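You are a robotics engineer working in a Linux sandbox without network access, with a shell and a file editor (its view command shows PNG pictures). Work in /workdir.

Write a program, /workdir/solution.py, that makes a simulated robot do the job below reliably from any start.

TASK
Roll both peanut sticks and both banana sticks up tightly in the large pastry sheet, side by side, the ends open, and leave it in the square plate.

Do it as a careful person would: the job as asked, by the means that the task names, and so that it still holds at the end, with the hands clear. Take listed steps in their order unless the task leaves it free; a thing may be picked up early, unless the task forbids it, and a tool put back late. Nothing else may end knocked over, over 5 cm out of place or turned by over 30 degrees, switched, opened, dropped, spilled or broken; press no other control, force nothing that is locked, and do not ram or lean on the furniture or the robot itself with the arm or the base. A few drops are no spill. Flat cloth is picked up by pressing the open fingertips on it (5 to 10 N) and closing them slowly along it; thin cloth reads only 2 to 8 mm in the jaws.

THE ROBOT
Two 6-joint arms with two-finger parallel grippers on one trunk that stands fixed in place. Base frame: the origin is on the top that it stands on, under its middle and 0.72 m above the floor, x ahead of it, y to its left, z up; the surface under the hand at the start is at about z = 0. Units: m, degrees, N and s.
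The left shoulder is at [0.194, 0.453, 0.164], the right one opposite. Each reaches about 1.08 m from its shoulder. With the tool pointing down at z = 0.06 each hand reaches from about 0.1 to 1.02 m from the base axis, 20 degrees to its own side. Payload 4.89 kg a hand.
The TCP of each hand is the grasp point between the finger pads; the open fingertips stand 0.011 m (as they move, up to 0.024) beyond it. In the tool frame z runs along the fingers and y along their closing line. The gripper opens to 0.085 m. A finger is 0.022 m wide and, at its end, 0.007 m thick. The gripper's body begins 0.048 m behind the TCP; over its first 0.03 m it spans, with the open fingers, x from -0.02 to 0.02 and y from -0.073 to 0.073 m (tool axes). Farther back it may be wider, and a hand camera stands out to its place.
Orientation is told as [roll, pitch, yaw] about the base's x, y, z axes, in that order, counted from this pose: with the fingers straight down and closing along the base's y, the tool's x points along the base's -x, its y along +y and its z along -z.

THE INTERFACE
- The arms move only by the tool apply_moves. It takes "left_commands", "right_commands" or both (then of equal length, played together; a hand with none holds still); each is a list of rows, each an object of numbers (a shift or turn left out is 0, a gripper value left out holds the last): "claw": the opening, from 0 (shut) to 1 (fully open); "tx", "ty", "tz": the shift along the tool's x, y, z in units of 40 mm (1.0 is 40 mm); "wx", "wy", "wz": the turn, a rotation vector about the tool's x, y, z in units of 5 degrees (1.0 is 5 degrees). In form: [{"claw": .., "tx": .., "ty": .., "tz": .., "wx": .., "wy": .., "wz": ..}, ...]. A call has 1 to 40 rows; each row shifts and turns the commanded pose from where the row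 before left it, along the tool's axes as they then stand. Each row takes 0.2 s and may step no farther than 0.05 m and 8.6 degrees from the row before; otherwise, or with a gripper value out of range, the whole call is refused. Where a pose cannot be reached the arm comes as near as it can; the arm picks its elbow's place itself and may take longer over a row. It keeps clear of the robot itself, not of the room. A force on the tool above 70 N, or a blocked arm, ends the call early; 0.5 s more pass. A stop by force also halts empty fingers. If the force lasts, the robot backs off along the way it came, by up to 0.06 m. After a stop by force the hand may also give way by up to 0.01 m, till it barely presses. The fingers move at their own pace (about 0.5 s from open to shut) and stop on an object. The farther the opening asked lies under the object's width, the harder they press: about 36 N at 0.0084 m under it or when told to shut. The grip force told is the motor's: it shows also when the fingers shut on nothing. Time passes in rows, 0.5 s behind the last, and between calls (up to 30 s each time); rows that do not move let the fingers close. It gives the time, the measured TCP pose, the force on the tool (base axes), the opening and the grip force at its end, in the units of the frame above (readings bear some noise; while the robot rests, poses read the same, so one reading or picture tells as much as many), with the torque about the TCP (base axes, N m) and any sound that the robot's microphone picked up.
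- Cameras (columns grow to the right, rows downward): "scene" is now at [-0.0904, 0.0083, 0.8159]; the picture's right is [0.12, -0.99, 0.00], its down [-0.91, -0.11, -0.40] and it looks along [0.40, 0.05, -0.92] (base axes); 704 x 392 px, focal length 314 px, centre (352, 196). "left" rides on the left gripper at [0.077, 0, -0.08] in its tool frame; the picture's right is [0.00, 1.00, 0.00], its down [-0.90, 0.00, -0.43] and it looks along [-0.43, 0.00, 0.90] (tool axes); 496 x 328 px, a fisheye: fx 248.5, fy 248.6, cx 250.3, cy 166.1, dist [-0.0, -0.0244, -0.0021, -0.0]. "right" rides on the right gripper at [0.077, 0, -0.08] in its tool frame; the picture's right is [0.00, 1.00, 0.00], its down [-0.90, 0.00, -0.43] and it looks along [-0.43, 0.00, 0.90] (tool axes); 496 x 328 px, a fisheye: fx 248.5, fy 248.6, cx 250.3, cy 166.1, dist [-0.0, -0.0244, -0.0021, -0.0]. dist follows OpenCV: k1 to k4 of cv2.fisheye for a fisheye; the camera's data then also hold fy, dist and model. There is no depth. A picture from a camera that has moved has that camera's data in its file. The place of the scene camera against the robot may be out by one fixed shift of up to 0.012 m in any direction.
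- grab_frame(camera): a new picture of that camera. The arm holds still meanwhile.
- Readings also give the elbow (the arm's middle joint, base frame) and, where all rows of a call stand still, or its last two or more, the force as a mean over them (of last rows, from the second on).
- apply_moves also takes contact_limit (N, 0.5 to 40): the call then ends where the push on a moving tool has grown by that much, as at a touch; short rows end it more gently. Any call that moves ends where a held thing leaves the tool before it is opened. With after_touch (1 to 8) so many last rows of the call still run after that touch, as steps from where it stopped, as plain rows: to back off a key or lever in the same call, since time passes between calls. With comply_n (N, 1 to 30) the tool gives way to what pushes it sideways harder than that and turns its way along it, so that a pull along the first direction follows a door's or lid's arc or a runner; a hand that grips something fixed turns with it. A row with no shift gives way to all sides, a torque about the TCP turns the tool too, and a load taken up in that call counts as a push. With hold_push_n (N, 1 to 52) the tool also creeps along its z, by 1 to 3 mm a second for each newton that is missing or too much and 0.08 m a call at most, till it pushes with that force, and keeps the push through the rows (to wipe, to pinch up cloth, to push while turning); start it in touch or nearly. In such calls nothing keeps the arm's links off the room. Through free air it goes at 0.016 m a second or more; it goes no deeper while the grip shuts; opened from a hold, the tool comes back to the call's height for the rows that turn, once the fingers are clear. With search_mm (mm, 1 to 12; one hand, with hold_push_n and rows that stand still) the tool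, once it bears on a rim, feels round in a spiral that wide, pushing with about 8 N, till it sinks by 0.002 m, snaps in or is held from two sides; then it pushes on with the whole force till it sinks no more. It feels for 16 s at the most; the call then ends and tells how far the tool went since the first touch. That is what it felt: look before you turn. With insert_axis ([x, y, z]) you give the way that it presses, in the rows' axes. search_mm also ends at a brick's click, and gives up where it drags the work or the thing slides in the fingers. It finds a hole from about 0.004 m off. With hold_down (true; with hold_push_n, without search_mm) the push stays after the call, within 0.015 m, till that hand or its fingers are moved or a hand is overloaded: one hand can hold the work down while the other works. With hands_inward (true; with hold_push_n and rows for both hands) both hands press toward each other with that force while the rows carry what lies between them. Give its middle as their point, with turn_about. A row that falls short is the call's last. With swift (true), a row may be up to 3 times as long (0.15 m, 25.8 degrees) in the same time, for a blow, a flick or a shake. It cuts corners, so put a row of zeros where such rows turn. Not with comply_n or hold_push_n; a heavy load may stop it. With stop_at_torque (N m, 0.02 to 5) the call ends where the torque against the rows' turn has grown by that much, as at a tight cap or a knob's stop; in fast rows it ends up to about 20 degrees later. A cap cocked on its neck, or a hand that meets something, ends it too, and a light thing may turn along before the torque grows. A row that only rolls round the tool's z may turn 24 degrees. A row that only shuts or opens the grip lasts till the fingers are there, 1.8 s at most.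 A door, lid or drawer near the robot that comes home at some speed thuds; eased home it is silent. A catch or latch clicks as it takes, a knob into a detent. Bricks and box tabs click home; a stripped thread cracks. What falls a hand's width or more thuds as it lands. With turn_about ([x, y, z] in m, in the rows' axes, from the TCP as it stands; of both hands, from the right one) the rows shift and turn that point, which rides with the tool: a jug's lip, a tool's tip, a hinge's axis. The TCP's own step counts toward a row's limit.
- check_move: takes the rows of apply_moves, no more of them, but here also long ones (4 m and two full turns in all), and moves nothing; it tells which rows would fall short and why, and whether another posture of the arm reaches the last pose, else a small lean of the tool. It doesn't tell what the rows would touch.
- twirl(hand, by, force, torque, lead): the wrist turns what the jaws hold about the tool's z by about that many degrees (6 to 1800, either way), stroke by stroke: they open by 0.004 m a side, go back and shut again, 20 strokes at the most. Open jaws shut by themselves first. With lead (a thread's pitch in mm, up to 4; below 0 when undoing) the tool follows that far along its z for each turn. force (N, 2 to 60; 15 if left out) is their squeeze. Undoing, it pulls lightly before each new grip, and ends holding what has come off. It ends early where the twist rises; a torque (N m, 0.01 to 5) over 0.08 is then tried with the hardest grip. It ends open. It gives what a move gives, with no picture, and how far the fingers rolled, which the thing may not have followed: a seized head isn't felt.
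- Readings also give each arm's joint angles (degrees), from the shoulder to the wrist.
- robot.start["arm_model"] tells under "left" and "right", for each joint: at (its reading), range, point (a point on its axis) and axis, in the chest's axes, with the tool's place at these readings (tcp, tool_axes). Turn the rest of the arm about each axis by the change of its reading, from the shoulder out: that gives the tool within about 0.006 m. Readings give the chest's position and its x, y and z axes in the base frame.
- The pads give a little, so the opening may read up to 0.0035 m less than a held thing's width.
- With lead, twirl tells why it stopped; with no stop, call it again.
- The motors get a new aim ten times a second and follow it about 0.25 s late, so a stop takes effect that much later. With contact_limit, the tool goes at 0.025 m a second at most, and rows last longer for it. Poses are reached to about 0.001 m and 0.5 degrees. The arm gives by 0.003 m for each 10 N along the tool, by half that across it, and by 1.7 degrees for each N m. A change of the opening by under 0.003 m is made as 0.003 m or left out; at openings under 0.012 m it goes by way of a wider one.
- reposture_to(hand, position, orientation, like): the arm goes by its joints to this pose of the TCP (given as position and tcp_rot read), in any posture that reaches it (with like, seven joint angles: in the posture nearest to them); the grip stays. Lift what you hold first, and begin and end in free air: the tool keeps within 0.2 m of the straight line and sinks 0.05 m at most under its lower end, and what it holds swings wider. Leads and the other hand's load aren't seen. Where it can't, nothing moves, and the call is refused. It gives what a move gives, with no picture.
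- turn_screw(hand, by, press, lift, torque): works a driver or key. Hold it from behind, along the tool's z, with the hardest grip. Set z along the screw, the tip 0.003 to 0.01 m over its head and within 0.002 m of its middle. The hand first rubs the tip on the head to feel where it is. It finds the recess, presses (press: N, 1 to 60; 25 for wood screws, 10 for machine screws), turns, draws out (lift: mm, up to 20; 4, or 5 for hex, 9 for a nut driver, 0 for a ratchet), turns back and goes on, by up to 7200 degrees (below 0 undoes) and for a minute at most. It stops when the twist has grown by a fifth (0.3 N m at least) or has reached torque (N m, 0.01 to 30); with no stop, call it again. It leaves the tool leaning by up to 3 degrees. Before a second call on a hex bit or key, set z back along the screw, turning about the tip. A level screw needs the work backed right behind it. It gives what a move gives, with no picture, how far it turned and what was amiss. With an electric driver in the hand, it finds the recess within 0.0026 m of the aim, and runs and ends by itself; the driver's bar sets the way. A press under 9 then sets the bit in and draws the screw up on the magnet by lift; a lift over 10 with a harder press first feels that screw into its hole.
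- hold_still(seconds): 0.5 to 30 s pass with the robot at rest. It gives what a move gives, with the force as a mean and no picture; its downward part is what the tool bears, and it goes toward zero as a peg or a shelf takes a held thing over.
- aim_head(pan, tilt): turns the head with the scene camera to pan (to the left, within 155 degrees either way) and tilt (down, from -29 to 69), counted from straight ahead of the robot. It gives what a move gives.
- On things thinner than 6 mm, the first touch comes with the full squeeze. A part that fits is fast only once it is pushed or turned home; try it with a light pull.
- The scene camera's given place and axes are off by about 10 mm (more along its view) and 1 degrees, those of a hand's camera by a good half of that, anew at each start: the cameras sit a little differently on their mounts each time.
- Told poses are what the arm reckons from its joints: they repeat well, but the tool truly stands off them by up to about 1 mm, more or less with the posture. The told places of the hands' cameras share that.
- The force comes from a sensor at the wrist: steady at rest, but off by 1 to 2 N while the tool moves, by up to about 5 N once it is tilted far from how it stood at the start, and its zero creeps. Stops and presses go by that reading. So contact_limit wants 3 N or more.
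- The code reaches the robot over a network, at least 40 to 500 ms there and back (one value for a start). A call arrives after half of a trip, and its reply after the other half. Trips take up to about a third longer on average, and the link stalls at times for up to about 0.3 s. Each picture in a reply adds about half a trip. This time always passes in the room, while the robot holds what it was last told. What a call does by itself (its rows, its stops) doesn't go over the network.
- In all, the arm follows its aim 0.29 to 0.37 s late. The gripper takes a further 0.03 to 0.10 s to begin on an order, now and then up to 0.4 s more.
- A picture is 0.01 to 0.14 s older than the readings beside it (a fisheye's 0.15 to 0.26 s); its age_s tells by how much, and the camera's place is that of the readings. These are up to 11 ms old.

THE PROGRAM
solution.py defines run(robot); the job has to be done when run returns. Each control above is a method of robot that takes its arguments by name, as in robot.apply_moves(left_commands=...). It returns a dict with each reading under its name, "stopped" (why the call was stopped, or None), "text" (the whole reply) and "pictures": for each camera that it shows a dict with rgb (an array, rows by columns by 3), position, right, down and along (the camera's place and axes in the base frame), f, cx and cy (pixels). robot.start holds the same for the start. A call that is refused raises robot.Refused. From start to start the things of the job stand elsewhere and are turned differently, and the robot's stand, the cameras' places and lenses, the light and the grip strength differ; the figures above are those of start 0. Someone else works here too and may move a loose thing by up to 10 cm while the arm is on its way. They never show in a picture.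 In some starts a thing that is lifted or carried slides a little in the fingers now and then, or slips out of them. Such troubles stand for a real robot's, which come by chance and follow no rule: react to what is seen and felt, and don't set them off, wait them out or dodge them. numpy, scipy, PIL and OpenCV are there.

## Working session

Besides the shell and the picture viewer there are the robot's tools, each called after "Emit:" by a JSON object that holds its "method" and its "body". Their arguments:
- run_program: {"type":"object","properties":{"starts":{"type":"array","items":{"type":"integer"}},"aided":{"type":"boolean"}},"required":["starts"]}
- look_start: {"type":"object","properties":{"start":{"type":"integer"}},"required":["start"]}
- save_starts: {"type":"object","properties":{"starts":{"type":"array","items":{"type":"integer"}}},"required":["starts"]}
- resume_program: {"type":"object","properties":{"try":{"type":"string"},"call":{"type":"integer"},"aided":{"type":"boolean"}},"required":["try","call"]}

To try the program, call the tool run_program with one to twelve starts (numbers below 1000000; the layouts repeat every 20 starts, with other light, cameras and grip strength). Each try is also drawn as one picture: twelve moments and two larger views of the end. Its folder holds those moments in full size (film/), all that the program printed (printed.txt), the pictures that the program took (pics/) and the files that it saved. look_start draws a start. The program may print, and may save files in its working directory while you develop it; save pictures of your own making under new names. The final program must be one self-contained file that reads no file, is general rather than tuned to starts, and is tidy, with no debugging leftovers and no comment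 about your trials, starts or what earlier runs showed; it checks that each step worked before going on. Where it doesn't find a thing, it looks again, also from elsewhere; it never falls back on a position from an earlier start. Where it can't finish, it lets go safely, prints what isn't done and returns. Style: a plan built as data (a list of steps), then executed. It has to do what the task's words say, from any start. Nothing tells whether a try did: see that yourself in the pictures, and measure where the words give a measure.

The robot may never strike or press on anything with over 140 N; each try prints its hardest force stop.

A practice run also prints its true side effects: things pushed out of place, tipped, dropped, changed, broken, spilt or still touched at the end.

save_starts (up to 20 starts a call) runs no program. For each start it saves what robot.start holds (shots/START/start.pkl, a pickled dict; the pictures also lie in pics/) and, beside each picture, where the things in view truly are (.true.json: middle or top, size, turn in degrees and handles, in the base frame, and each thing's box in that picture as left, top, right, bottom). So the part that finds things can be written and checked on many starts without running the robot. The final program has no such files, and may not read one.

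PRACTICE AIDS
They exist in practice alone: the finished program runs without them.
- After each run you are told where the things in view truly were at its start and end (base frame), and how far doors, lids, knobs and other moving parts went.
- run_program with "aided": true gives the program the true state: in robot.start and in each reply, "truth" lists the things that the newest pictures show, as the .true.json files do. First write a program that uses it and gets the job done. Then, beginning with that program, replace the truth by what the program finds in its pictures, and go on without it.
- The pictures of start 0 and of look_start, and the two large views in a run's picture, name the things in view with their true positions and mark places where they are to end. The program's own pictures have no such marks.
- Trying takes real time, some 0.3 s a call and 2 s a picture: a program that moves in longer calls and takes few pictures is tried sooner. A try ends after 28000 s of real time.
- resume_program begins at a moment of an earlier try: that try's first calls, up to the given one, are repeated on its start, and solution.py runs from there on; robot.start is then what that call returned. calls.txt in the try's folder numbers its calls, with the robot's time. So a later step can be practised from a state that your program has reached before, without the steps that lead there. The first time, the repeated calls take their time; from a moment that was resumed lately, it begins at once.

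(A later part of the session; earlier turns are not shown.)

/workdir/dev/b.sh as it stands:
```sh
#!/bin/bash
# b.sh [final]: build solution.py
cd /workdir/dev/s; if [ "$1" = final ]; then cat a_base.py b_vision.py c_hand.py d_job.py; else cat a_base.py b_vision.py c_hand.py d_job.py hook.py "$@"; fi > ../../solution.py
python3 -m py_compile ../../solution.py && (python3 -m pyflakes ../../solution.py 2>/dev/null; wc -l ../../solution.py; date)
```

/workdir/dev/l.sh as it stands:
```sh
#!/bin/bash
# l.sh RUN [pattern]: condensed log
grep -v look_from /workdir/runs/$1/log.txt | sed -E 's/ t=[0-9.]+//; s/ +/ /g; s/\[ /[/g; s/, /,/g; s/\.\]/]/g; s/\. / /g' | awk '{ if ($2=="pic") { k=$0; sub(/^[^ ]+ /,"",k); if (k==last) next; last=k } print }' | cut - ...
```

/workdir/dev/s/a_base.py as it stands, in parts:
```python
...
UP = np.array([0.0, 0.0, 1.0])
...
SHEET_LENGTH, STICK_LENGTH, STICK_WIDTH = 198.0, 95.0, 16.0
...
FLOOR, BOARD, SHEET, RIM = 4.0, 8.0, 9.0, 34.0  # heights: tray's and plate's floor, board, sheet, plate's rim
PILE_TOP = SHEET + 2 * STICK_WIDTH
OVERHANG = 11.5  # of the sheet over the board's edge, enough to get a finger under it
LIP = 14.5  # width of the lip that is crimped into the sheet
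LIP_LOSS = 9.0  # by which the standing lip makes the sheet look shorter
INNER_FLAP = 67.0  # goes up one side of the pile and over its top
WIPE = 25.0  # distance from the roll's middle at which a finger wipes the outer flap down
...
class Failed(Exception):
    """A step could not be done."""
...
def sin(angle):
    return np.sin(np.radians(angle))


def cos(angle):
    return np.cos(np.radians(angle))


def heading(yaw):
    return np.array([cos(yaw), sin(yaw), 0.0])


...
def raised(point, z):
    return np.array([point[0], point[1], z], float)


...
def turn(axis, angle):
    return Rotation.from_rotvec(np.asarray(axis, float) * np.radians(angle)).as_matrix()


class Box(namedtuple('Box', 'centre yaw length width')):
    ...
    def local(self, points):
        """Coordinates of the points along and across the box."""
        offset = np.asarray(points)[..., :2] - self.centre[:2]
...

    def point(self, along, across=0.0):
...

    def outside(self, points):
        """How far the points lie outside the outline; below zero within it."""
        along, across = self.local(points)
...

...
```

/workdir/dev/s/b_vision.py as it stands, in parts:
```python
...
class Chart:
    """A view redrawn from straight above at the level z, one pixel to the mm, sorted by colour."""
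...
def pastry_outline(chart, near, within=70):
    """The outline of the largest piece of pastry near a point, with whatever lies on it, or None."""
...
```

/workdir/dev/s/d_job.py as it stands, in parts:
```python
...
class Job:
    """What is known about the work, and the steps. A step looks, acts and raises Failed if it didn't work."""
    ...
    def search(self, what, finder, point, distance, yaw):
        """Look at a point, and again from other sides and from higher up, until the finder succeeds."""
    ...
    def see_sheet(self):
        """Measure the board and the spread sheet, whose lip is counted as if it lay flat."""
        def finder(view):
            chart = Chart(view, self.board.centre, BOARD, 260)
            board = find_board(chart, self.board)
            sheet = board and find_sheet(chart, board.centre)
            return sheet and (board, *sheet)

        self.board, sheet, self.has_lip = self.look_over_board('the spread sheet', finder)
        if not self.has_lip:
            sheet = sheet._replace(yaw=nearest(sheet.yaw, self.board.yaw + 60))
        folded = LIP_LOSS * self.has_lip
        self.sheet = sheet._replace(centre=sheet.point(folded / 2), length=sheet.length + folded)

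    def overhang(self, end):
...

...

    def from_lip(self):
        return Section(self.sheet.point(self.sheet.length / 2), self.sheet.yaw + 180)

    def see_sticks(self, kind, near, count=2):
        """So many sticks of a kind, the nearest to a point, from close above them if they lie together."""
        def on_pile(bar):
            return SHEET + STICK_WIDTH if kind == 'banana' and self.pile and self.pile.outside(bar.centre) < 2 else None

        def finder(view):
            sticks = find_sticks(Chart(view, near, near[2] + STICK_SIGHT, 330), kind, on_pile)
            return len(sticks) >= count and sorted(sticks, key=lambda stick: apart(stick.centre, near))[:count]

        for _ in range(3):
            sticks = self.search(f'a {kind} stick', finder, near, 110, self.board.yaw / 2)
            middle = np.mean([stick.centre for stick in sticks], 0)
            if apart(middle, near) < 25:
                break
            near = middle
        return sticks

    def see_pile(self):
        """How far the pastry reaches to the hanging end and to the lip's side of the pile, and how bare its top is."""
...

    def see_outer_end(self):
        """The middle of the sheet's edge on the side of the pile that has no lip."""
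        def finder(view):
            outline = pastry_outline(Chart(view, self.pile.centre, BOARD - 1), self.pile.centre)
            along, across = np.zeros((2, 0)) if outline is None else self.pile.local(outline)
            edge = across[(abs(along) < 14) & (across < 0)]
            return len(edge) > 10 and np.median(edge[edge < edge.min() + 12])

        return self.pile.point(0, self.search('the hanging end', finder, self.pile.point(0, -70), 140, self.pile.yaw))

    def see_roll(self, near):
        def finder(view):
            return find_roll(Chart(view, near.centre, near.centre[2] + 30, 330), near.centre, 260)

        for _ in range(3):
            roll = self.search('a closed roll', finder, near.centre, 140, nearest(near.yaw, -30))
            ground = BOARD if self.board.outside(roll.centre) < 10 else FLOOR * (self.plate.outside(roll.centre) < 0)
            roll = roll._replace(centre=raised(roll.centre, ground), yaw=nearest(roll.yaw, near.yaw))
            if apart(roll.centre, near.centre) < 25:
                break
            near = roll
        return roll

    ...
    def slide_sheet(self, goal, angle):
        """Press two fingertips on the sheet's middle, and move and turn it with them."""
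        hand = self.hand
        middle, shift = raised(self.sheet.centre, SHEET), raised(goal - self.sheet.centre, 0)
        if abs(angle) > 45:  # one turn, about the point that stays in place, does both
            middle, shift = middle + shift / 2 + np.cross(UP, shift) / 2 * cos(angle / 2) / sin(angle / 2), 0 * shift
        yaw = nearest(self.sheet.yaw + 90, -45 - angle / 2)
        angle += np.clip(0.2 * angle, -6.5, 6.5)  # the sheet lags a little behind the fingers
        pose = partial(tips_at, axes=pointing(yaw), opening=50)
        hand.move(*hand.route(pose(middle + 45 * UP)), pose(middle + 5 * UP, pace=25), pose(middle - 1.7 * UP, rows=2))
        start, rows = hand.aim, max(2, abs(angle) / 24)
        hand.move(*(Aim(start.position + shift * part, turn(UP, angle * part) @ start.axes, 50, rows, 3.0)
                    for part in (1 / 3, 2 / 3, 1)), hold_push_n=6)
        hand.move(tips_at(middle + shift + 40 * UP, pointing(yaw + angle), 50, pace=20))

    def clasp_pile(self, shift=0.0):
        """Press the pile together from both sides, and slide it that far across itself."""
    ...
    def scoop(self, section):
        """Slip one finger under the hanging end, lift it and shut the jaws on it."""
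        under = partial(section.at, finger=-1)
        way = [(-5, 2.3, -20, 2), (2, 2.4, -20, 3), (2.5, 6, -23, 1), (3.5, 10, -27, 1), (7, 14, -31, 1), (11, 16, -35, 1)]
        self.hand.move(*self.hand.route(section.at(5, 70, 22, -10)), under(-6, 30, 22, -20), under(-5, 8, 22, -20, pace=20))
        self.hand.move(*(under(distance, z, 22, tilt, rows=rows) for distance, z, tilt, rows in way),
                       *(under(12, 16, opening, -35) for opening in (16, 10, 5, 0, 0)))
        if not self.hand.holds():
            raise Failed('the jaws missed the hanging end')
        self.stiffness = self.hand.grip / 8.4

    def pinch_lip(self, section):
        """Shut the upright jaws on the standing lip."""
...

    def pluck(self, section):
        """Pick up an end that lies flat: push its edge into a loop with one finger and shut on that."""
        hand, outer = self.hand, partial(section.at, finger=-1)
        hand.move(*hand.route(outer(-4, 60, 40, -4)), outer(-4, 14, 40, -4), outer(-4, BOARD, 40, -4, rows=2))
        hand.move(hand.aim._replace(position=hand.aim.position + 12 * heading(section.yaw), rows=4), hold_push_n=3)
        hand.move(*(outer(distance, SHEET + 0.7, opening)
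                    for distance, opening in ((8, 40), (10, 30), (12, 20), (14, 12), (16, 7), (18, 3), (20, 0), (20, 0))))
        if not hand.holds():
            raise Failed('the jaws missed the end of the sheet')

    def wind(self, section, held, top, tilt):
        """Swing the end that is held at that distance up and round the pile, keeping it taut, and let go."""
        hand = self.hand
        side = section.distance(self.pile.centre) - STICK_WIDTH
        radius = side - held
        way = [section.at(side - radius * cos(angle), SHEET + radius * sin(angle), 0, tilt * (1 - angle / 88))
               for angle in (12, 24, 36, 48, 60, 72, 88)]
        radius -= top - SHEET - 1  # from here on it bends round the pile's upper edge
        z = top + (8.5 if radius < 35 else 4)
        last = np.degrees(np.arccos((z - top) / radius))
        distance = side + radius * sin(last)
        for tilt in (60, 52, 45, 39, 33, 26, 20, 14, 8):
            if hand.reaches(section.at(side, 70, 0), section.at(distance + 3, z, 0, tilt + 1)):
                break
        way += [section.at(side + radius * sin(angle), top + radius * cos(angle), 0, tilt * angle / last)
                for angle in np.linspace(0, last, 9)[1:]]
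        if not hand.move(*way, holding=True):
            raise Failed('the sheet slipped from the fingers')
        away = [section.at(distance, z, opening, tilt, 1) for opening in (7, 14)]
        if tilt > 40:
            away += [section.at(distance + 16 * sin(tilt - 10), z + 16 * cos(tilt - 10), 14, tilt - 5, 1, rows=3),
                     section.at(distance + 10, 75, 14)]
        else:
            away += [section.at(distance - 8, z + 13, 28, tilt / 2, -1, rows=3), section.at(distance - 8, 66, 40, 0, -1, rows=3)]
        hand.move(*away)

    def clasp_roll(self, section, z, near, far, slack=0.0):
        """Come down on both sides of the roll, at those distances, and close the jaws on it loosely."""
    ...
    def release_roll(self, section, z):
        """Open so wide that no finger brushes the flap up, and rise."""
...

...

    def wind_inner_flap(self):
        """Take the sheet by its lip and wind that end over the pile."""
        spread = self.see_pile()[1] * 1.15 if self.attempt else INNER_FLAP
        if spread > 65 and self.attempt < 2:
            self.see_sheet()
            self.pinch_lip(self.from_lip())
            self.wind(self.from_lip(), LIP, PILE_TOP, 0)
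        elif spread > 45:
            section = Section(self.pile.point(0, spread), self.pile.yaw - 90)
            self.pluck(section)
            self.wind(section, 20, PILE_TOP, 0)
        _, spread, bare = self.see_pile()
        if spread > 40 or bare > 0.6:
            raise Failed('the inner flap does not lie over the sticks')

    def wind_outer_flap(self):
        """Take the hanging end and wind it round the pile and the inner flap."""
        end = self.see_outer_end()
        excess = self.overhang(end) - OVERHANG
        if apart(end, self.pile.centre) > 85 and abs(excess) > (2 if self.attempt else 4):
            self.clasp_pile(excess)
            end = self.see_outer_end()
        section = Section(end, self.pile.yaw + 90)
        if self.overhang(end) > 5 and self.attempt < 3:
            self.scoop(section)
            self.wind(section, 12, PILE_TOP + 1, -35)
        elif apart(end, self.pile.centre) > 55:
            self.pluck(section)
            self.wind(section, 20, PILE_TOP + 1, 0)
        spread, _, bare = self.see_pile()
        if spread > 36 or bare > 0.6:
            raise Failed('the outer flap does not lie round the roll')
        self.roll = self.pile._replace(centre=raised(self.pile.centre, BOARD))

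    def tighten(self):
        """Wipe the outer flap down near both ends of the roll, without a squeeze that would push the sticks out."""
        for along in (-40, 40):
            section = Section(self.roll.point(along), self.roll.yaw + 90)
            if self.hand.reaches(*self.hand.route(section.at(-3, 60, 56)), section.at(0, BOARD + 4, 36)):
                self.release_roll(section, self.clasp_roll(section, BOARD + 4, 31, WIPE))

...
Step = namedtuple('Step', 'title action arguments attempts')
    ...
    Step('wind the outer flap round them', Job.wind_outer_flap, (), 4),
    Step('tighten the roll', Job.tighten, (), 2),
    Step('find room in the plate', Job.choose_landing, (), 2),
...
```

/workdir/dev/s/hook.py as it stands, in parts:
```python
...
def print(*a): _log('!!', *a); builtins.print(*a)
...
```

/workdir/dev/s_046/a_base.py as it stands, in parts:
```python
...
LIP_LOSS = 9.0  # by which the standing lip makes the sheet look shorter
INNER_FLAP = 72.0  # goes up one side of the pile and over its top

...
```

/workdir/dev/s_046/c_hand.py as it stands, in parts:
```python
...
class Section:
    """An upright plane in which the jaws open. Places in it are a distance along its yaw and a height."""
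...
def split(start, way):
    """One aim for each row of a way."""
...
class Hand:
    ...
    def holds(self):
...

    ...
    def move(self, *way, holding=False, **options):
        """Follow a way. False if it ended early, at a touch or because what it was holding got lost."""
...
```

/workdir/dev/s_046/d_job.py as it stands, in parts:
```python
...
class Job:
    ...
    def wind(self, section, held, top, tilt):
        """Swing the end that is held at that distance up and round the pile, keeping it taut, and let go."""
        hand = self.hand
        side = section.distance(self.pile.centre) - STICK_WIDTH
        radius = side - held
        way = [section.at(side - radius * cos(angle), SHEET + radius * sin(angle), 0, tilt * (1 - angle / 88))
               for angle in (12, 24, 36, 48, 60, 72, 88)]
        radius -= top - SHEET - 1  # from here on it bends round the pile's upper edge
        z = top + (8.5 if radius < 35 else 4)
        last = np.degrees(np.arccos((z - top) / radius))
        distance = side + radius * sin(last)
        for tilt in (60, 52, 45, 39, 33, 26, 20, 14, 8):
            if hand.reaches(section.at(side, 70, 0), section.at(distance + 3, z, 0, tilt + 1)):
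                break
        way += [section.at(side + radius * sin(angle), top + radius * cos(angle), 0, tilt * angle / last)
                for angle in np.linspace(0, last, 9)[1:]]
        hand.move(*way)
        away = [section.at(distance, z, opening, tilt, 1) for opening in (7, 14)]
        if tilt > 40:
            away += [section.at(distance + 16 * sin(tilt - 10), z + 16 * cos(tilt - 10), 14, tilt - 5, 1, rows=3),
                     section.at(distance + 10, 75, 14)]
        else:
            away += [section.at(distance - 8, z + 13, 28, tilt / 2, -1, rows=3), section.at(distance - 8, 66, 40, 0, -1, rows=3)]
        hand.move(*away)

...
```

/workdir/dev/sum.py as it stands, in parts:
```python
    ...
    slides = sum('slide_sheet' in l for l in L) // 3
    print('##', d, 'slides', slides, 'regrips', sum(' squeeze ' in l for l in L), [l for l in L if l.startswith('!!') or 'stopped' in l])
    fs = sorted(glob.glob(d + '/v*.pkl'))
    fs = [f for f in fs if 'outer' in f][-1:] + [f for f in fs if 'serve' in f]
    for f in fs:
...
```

```bash
cd /workdir; f() { dev/l.sh $1 150 | sed -n "/$2/,/$3/p" | grep -v "check<" | sed -E 's/ p\[[0-9].*//; s/ F=\[[^]]*\]//'; }; echo 416; f 049_start416 "== wind the inner" "== wind the outer"; echo 417; f 049_start417 "== wind the inner" "== wind the outer"; echo 419;  f 049_start419 "== wind the outer" "== tighten"; for r in runs/049_* runs/046_*; do echo -n "$r "; dev/l.sh ${r:5} 200 | sed -n '/== wind the inner/,/== wind the outer/p' | grep "the pastry" | tr '\n' ' ' | sed 's/seen the pastry//g'; echo; done
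```

```text
416
== wind the inner flap round the sticks call 83
[86] pic [[325,91,13],[203,99,18],[185,-96,7],[310,-106,7]]
 seen the spread sheet [B(255.0,11.6,8 y-5.6 204.1x199.9) B(254.8,-4.8,8 y85.5 193.5x123.3) True]
[87] pinch_lip l13 p=[261.9 87.1 35.6] r=[0.3,0.0,-4.4] w=0.0 g=38.5 
!! Could not wind the inner flap round the sticks: the jaws missed the lip.
[88] let_go l7 p=[261.9 87.1 109.8] r=[0.3,0.0,-4.4] w=8.0 g=0.1 
[91] pic [[324,90,16],[204,99,21],[185,-96,7],[310,-106,7]]
 seen the pastry [102.24 67.39 0.99]
 seen the spread sheet [B(255.0,11.7,8 y-5.6 204.1x199.9) B(254.8,-5.5,8 y85.5 191.8x123.3) True]
[95] pinch_lip l13 p=[263.1 84.4 35 ] r=[0.0,-0.2,-4.6] w=1.2 g=38.3 
[97] wind l15 p=[254.6 -6 62.2] r=[59.9,0.0,-4.8] w=1.2 g=37.6 
[98] wind l12 p=[255.4 4.8 100.1] r=[0.1,-0.1,-4.5] w=14.0 g=0.1 
[101] pic [[316,7,41],[198,18,39],[185,-96,7],[310,-106,7]]
 seen the pastry [101.89 27.71 0.53]
== wind the outer flap round them call 101
417
== wind the inner flap round the sticks call 85
[88] pic [[309,83,27],[191,86,24],[185,-108,7],[309,-110,8]]
 seen the spread sheet [B(247.8,3.2,8 y-2.5 203.5x199.8) B(247.8,-14.6,8 y88.6 190.3x123.0) True]
[89] pinch_lip l13 p=[249.9 75.1 35.2] r=[0.0,0.1,-1.7] w=1.0 g=24.6 
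[91] wind l15 p=[247.3 -17.5 61.9] r=[59.7,0.1,-1.6] w=1.0 g=25.0 
[92] wind l12 p=[248.1 -5.8 99.9] r=[-0.2,-0.1,-1.6] w=13.6 g=0.0 
[95] pic [[310,84,25],[190,89,18],[185,-108,7],[309,-110,8]]
 seen the pastry [100.80 70.34 1.00]
!! Could not wind the inner flap round the sticks: the inner flap does not lie over the sticks.
[96] let_go l4 p=[260.4 7.4 148.3] r=[0.0,0.2,-1.6] w=85.1 g=0.0 
 seen the pastry [100.62 70.34 1.00]
 seen the spread sheet [B(247.8,3.5,8 y-2.5 203.5x199.8) B(247.9,-11.4,8 y88.6 195.3x122.7) True]
[103] pinch_lip l13 p=[249.9 80.5 35.7] r=[0.0,0.0,-1.6] w=1.0 g=22.7 
[105] wind l15 p=[246.6 -23.6 61.9] r=[60.0,0.1,-1.7] w=0.7 g=22.1 
[106] wind l12 p=[248 -12.3 100.4] r=[-0.1,0.0,-1.4] w=13.6 g=0.0 
[109] pic [[309,-6,38],[190,-7,39],[185,-108,7],[309,-110,8]]
 seen the pastry [100.80 23.33 0.13]
== wind the outer flap round them call 109
419
== wind the outer flap round them call 93
 seen the hanging end -114.17
[97] scoop l6 p=[260.8 -123.1 34.2] r=[20.0,-0.2,4.1] w=22.4 g=0.0 
[98] scoop l14 p=[259.2 -122.7 36.2] r=[34.8,-0.2,3.9] w=1.4 g=31.6 
[103] wind l15 p=[248 46 65.4] r=[-38.9,-0.2,3.9] w=0.3 g=31.6 
!! Could not wind the outer flap round them: the sheet slipped from the fingers.
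[104] let_go l5 p=[246.9 46.7 109.8] r=[-38.9,-0.1,3.9] w=9.2 g=0.1 
[107] pic [[310,-15,41],[190,-18,40],[189,21,22],[312,28,23]]
 seen the hanging end -22.73
 seen the pastry [24.07 29.06 0.00]
== tighten the roll call 110
runs/049_start15   [98.67 25.39 0.30] 
runs/049_start306   [98.95 26.21 0.44] 
runs/049_start312   [97.89 25.89 0.25] 
runs/049_start402   [93.66 30.36 0.69]   [93.90 30.00 0.69]   [93.84 30.22 0.69]   [93.82 30.14 0.68]   [93.86 30.38 0.69]   [93.62 30.34 0.69]   [93.84 30.46 0.69] 
runs/049_start408   [97.26 21.93 0.28] 
runs/049_start416   [102.24 67.39 0.99]   [101.89 27.71 0.53] 
runs/049_start417   [100.80 70.34 1.00]   [100.62 70.34 1.00]   [100.80 23.33 0.13] 
runs/049_start419   [99.68 23.78 0.18] 
runs/046_start15   [94.96 23.40 0.00] 
runs/046_start301   [92.17 23.94 0.01] 
runs/046_start305   [95.25 23.93 0.00] 
runs/046_start306   [98.20 25.77 0.19] 
runs/046_start309   [96.79 25.98 0.19] 
runs/046_start310   [92.90 25.17 0.00] 
runs/046_start312   [94.32 22.65 0.00] 
runs/046_start4   [95.98 22.93 0.00] 
```

```bash
cd /workdir; cat > dev/lip.py <<'E'
import glob,pickle,numpy as np,re,sys
for d in sys.argv[1:]:
    L=open(d+'/log.txt').read().split('\n')
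    i=next(k for k,l in enumerate(L) if l.startswith('== crimp'))
    def corners(l): return np.array(eval(re.search(r'\[\[.*\]\]',l)[0]),float)
    pre=[l for l in L[:i] if ' pic [[' in l][-1]; seen=[l for l in L[:i] if 'the spread sheet' in l][-1]
    b=re.findall(r'B\(([-\d.]+),([-\d.]+),8 y([-\d.]+) ([\d.]+)x([\d.]+)\)',seen); b,s=[np.array(x,float) for x in b]
    v=np.array([-np.sin(np.radians(b[2])),np.cos(np.radians(b[2]))])
    C=corners(pre); k=np.argsort(C[:,:2]@v)[:2]
    over=-(C[k,:2]-b[:2])@v-100
    u=np.array([np.cos(np.radians(s[2])),np.sin(np.radians(s[2]))]); e=s[:2]-u*s[3]/2
    err=(C[k,:2].mean(0)-e)@u
    sc=[l for l in L[i:] if 'scoop l14' in l][0]
    post=[l for l in L[i:] if ' pic [[' in l][0]
    j=next(k for k,l in enumerate(L) if l.startswith('== wind the inner')); late=[l for l in L[j:] if ' pic [[' in l][0]
    pl=[l for l in L[j:] if 'pinch_lip' in l][0]
    print(d[5:], 'over',over.round(0),'z',C[k,2],'len',s[3],'true-seen %.1f'%err, re.search(r'w=\S+ g=\S+',sc)[0],'lip',corners(post)[k,2],'late',corners(late)[k,2],re.search(r'w=\S+',pl)[0])
E
python3 dev/lip.py runs/044_* runs/046_* runs/049_*; for r in runs/049_*; do grep " squeeze " $r/log.txt | tail -1 | grep -oE "w=.*"; done | tr '\n' ' '
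```

```text
044_start111 over [13. 12.] z [7. 7.] len 196.3 true-seen 195.9 w=1.3 g=35.7 lip [26. 29.] late [26. 29.] w=1.3
044_start128 over [18.  5.] z [5. 8.] len 196.8 true-seen 196.4 w=1.7 g=20.5 lip [20. 23.] late [19. 24.] w=1.7
044_start200 over [19.  9.] z [5. 8.] len 197.9 true-seen 198.0 w=1.3 g=24.0 lip [25. 27.] late [26. 27.] w=1.3
044_start204 over [13. 11.] z [7. 8.] len 196.0 true-seen 195.4 w=1.3 g=22.2 lip [27. 30.] late [26. 30.] w=1.3
044_start207 over [13. 13.] z [7. 7.] len 198.3 true-seen 197.4 w=1.5 g=32.4 lip [18. 19.] late [15. 24.] w=1.5
044_start213 over [16. 12.] z [7. 8.] len 196.4 true-seen -0.4 w=1.4 g=39.0 lip [26. 24.] late [27. 17.] w=1.4
044_start214 over [13. 12.] z [7. 8.] len 198.0 true-seen 197.3 w=1.3 g=43.8 lip [25. 25.] late [21. 21.] w=1.3
044_start215 over [12. 12.] z [7. 7.] len 196.0 true-seen 195.0 w=1.3 g=36.6 lip [28. 23.] late [28. 23.] w=1.3
046_start15 over [11. 11.] z [8. 8.] len 196.8 true-seen 196.7 w=1.2 g=44.9 lip [33. 25.] late [33. 25.] w=1.2
046_start301 over [15.  8.] z [7. 8.] len 197.3 true-seen 0.5 w=1.1 g=37.9 lip [26. 30.] late [23. 29.] w=1.1
046_start305 over [16.  9.] z [7. 8.] len 197.1 true-seen 197.5 w=1.1 g=31.5 lip [25. 29.] late [26. 29.] w=1.1
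046_start306 over [18.  8.] z [6. 8.] len 198.4 true-seen 0.4 w=1.2 g=35.5 lip [26. 31.] late [23. 30.] w=1.2
046_start309 over [12. 10.] z [8. 8.] len 198.1 true-seen 198.4 w=1.1 g=40.9 lip [30. 27.] late [23.  9.] w=1.1
046_start310 over [13. 11.] z [7. 7.] len 195.5 true-seen 195.3 w=1.1 g=33.6 lip [14. 17.] late [19. 21.] w=1.1
046_start312 over [12. 11.] z [7. 8.] len 196.0 true-seen 0.6 w=1.3 g=23.8 lip [24. 25.] late [24. 24.] w=1.3
046_start4 over [13. 12.] z [7. 7.] len 197.1 true-seen 0.3 w=1.2 g=37.8 lip [24. 27.] late [23. 24.] w=1.2
049_start15 over [15.  5.] z [7. 8.] len 197.6 true-seen 197.2 w=1.2 g=44.4 lip [26. 25.] late [26. 24.] w=1.2
049_start306 over [13. 13.] z [7. 8.] len 198.7 true-seen 198.3 w=1.2 g=34.0 lip [29. 33.] late [22. 32.] w=1.2
049_start312 over [17.  8.] z [6. 8.] len 197.0 true-seen 0.1 w=1.3 g=24.4 lip [29. 25.] late [28. 25.] w=1.3
049_start402 over [11.  7.] z [8. 8.] len 197.2 true-seen 1.5 w=0.0 g=22.1 lip [15. 15.] late [17. 18.] w=1.2
049_start408 over [14.  9.] z [7. 8.] len 196.3 true-seen -0.6 w=1.5 g=42.2 lip [17. 20.] late [19. 21.] w=1.5
049_start416 over [14. 12.] z [7. 7.] len 196.9 true-seen -0.4 w=1.2 g=39.0 lip [20. 20.] late [13. 18.] w=0.0
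049_start417 over [14.  8.] z [7. 8.] len 198.0 true-seen 0.7 w=1.0 g=25.3 lip [27. 24.] late [27. 24.] w=1.0
049_start419 over [11. 11.] z [8. 8.] len 197.3 true-seen 196.6 w=1.4 g=31.7 lip [26. 27.] late [26. 27.] w=1.4
w=34.8 g=7.3  w=34.8 g=7.0  w=34.9 g=6.4  w=32.4 g=1.4  w=33.7 g=3.9  w=35.2 g=4.8  w=34.7 g=6.8  w=34.7 g=6.8  
```

```bash
cd /workdir; for r in runs/049_*; do echo -n "$r "; grep "closed roll" $r/log.txt | grep -oE "[0-9.]+x[0-9.]+" | tr '\n' ' '; echo; done; python3 - <<'E'
import cv2, numpy as np, glob
fs=[sorted(glob.glob(f'runs/{r}/v*endview.png'))[-1] for r in ('049_start15','049_start306','049_start312','049_start416','049_start417','049_start419','046_start4','046_start309','046_start310')]
ims=[cv2.resize(cv2.imread(f)[60:290,110:400],None,fx=1.6,fy=1.6) for f in fs]
for i,f in zip(ims,fs): cv2.putText(i,f[5:17],(5,15),0,0.5,(0,0,255),1)
cv2.imwrite('/tmp/a.png',np.vstack([np.hstack(ims[i:i+3]) for i in (0,3,6)]))
E
```

```text
runs/049_start15 127.7x42.6 128.7x43.9 
runs/049_start306 129.2x41.9 128.9x42.9 
runs/049_start312 130.1x40.9 128.4x41.1 
runs/049_start402 
runs/049_start408 105.5x90.5 106.2x91.9 128.0x93.1 140.2x90.0 
runs/049_start416 127.8x43.7 127.3x46.3 
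runs/049_start417 129.9x43.3 130.0x40.1 
runs/049_start419 128.3x43.3 128.1x41.2 
```

View /tmp/a.png

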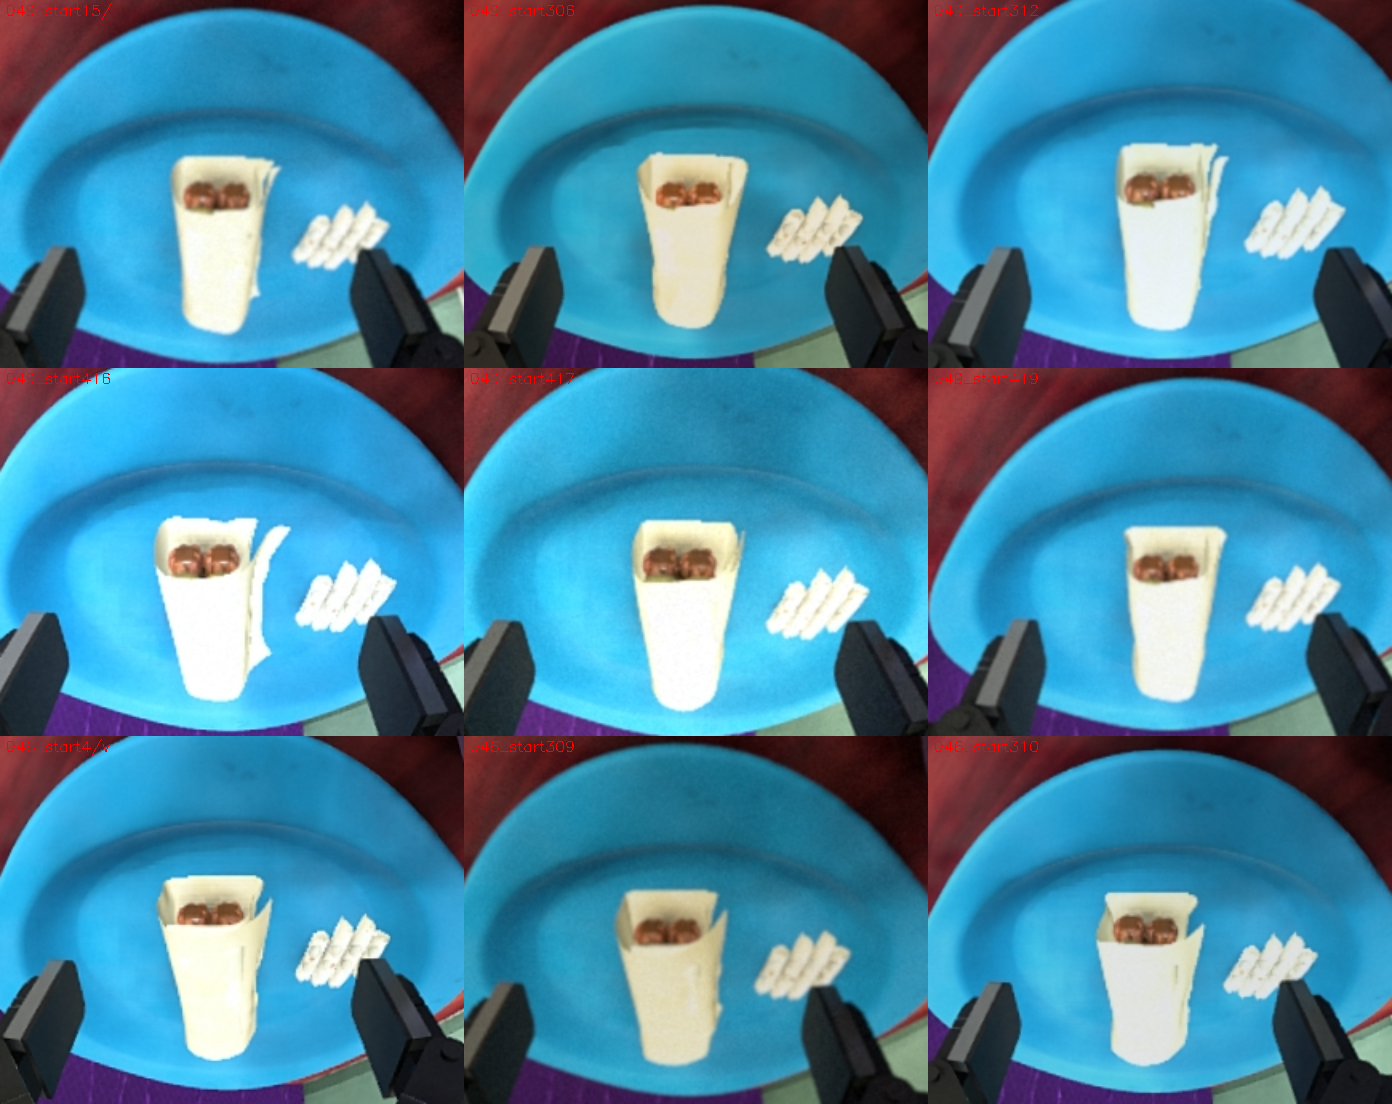

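```bash
cd /workdir; python3 - <<'E'
p='dev/s/a_base.py'; s=open(p).read()
s=s.replace("INNER_FLAP = 67.0","INNER_FLAP = 72.0")
s=s.replace("LIP_LOSS = 9.0  # by which the standing lip makes the sheet look shorter","LIP_LOSS = 9.0  # by which the standing lip makes the sheet look shorter, at the most")
open(p,'w').write(s)
p='dev/s/d_job.py'; s=open(p).read()
def rep(a,b):
    global s
    assert s.count(a)==1,(s.count(a),a)
    s=s.replace(a,b)
def between(a,b,new):
    global s
    i=s.index(a); j=s.index(b,i); s=s[:i]+new+s[j:]
rep("folded = LIP_LOSS * self.has_lip","folded = np.clip(SHEET_LENGTH - sheet.length, 0, LIP_LOSS * self.has_lip)")
between("    def from_lip","    def see_sticks","")
between("    def see_outer_end","    def see_roll",'''    def see_end(self, side):
        """How far from the pile's middle the sheet ends on the lip's side (1) or on the other (-1)."""
        def finder(view):
            outline = pastry_outline(Chart(view, self.pile.centre, BOARD - 1), self.pile.centre)
            along, across = np.zeros((2, 0)) if outline is None else self.pile.local(outline)
            edge = abs(across[(abs(along) < 14) & (side * across > 0)])
            return len(edge) > 10 and np.median(edge[edge > edge.max() - 12])

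        return self.search("the sheet's end", finder, self.pile.point(0, 70 * side), 140, self.pile.yaw)

''')
rep('''            middle, shift = middle + shift / 2 + np.cross(UP, shift) / 2 * cos(angle / 2) / sin(angle / 2), 0 * shift
''','''            middle, shift = middle + shift / 2 + np.cross(UP, shift) / 2 * cos(angle / 2) / sin(angle / 2), 0 * shift
        elif abs(angle) < 6:  # a sheet that is pulled does not buckle
            lead = 30 * np.sign(shift @ heading(self.sheet.yaw)) * heading(self.sheet.yaw)
            middle, shift = middle + lead, shift + turn(UP, angle) @ lead - lead
''')
rep('''        if not self.hand.holds():
            raise Failed('the jaws missed the hanging end')
''','')
rep('''        if not self.hand.holds():
            raise Failed('the jaws missed the lip')
''','')
rep('''        if not hand.holds():
            raise Failed('the jaws missed the end of the sheet')
''','')
rep('''        if not hand.move(*way, holding=True):
            raise Failed('the sheet slipped from the fingers')
''','''        hand.move(*way)
''')
between("    def wind_inner_flap","    def tighten",'''    def wind_inner_flap(self):
        """Take the sheet by its lip and wind that end over the pile."""
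        reach = self.see_end(1)
        if reach < 55:  # it has bunched up beside the pile
            section = Section(self.pile.centre, self.pile.yaw + 90)
            self.release_roll(section, self.clasp_roll(section, SHEET + 3, 24, reach + 5))
        elif self.attempt < 3:
            unfolded = np.clip(INNER_FLAP + STICK_WIDTH, reach, reach + LIP)
            section = Section(self.pile.point(0, unfolded), self.pile.yaw - 90)
            self.pinch_lip(section)
            self.wind(section, LIP, PILE_TOP, 0)
        else:
            section = Section(self.pile.point(0, reach), self.pile.yaw - 90)
            self.pluck(section)
            self.wind(section, 20, PILE_TOP, 0)
        _, spread, bare = self.see_pile()
        if spread > 40 or bare > 0.6 and reach >= 55:
            raise Failed('the inner flap does not lie over the sticks')

    def wind_outer_flap(self):
        """Take the hanging end and wind it round the pile and the inner flap."""
        reach = self.see_end(-1)
        excess = self.overhang(self.pile.point(0, -reach)) - OVERHANG
        if reach > 85 and abs(excess) > (2 if self.attempt else 4):
            self.clasp_pile(excess)
            reach = self.see_end(-1)
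        section = Section(self.pile.point(0, -reach), self.pile.yaw + 90)
        if self.overhang(section.origin) > 5 and self.attempt < 3:
            self.scoop(section)
            self.wind(section, 12, PILE_TOP + 1, -35)
        elif reach > 55:
            self.pluck(section)
            self.wind(section, 20, PILE_TOP + 1, 0)
        spread, _, bare = self.see_pile()
        if spread > 36 or bare > 0.6:
            raise Failed('the outer flap does not lie round the roll')
        self.roll = self.pile._replace(centre=raised(self.pile.centre, BOARD))

    def close_roll(self):
        """Should the inner flap have fallen open meanwhile, wind it on the outside."""
        if self.see_pile()[1] > 48:
            self.roll = self.roll._replace(yaw=self.pile.yaw + 180)
            self.wind_inner_flap()

''')
rep("""    Step('tighten the roll'""","""    Step('close the roll on both sides', Job.close_roll, (), 4),
    Step('tighten the roll'""")
rep('''        self.stiffness = self.hand.grip / 8.4
''','''        self.stiffness = np.clip(self.hand.grip / 8.4, 2, 6)
''')
open(p,'w').write(s)
E
dev/b.sh; sed -i "s/'outer' in f/'close_roll' in f or 'outer' in f/; s/\[l for l in L if l.startswith('!!') or 'stopped' in l\]/[l[3:90] for l in L if l.startswith('!!') or 'stopped' in l][:6]/" dev/sum.py
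```

```text
1203 ../../solution.py
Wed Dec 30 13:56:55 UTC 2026
```

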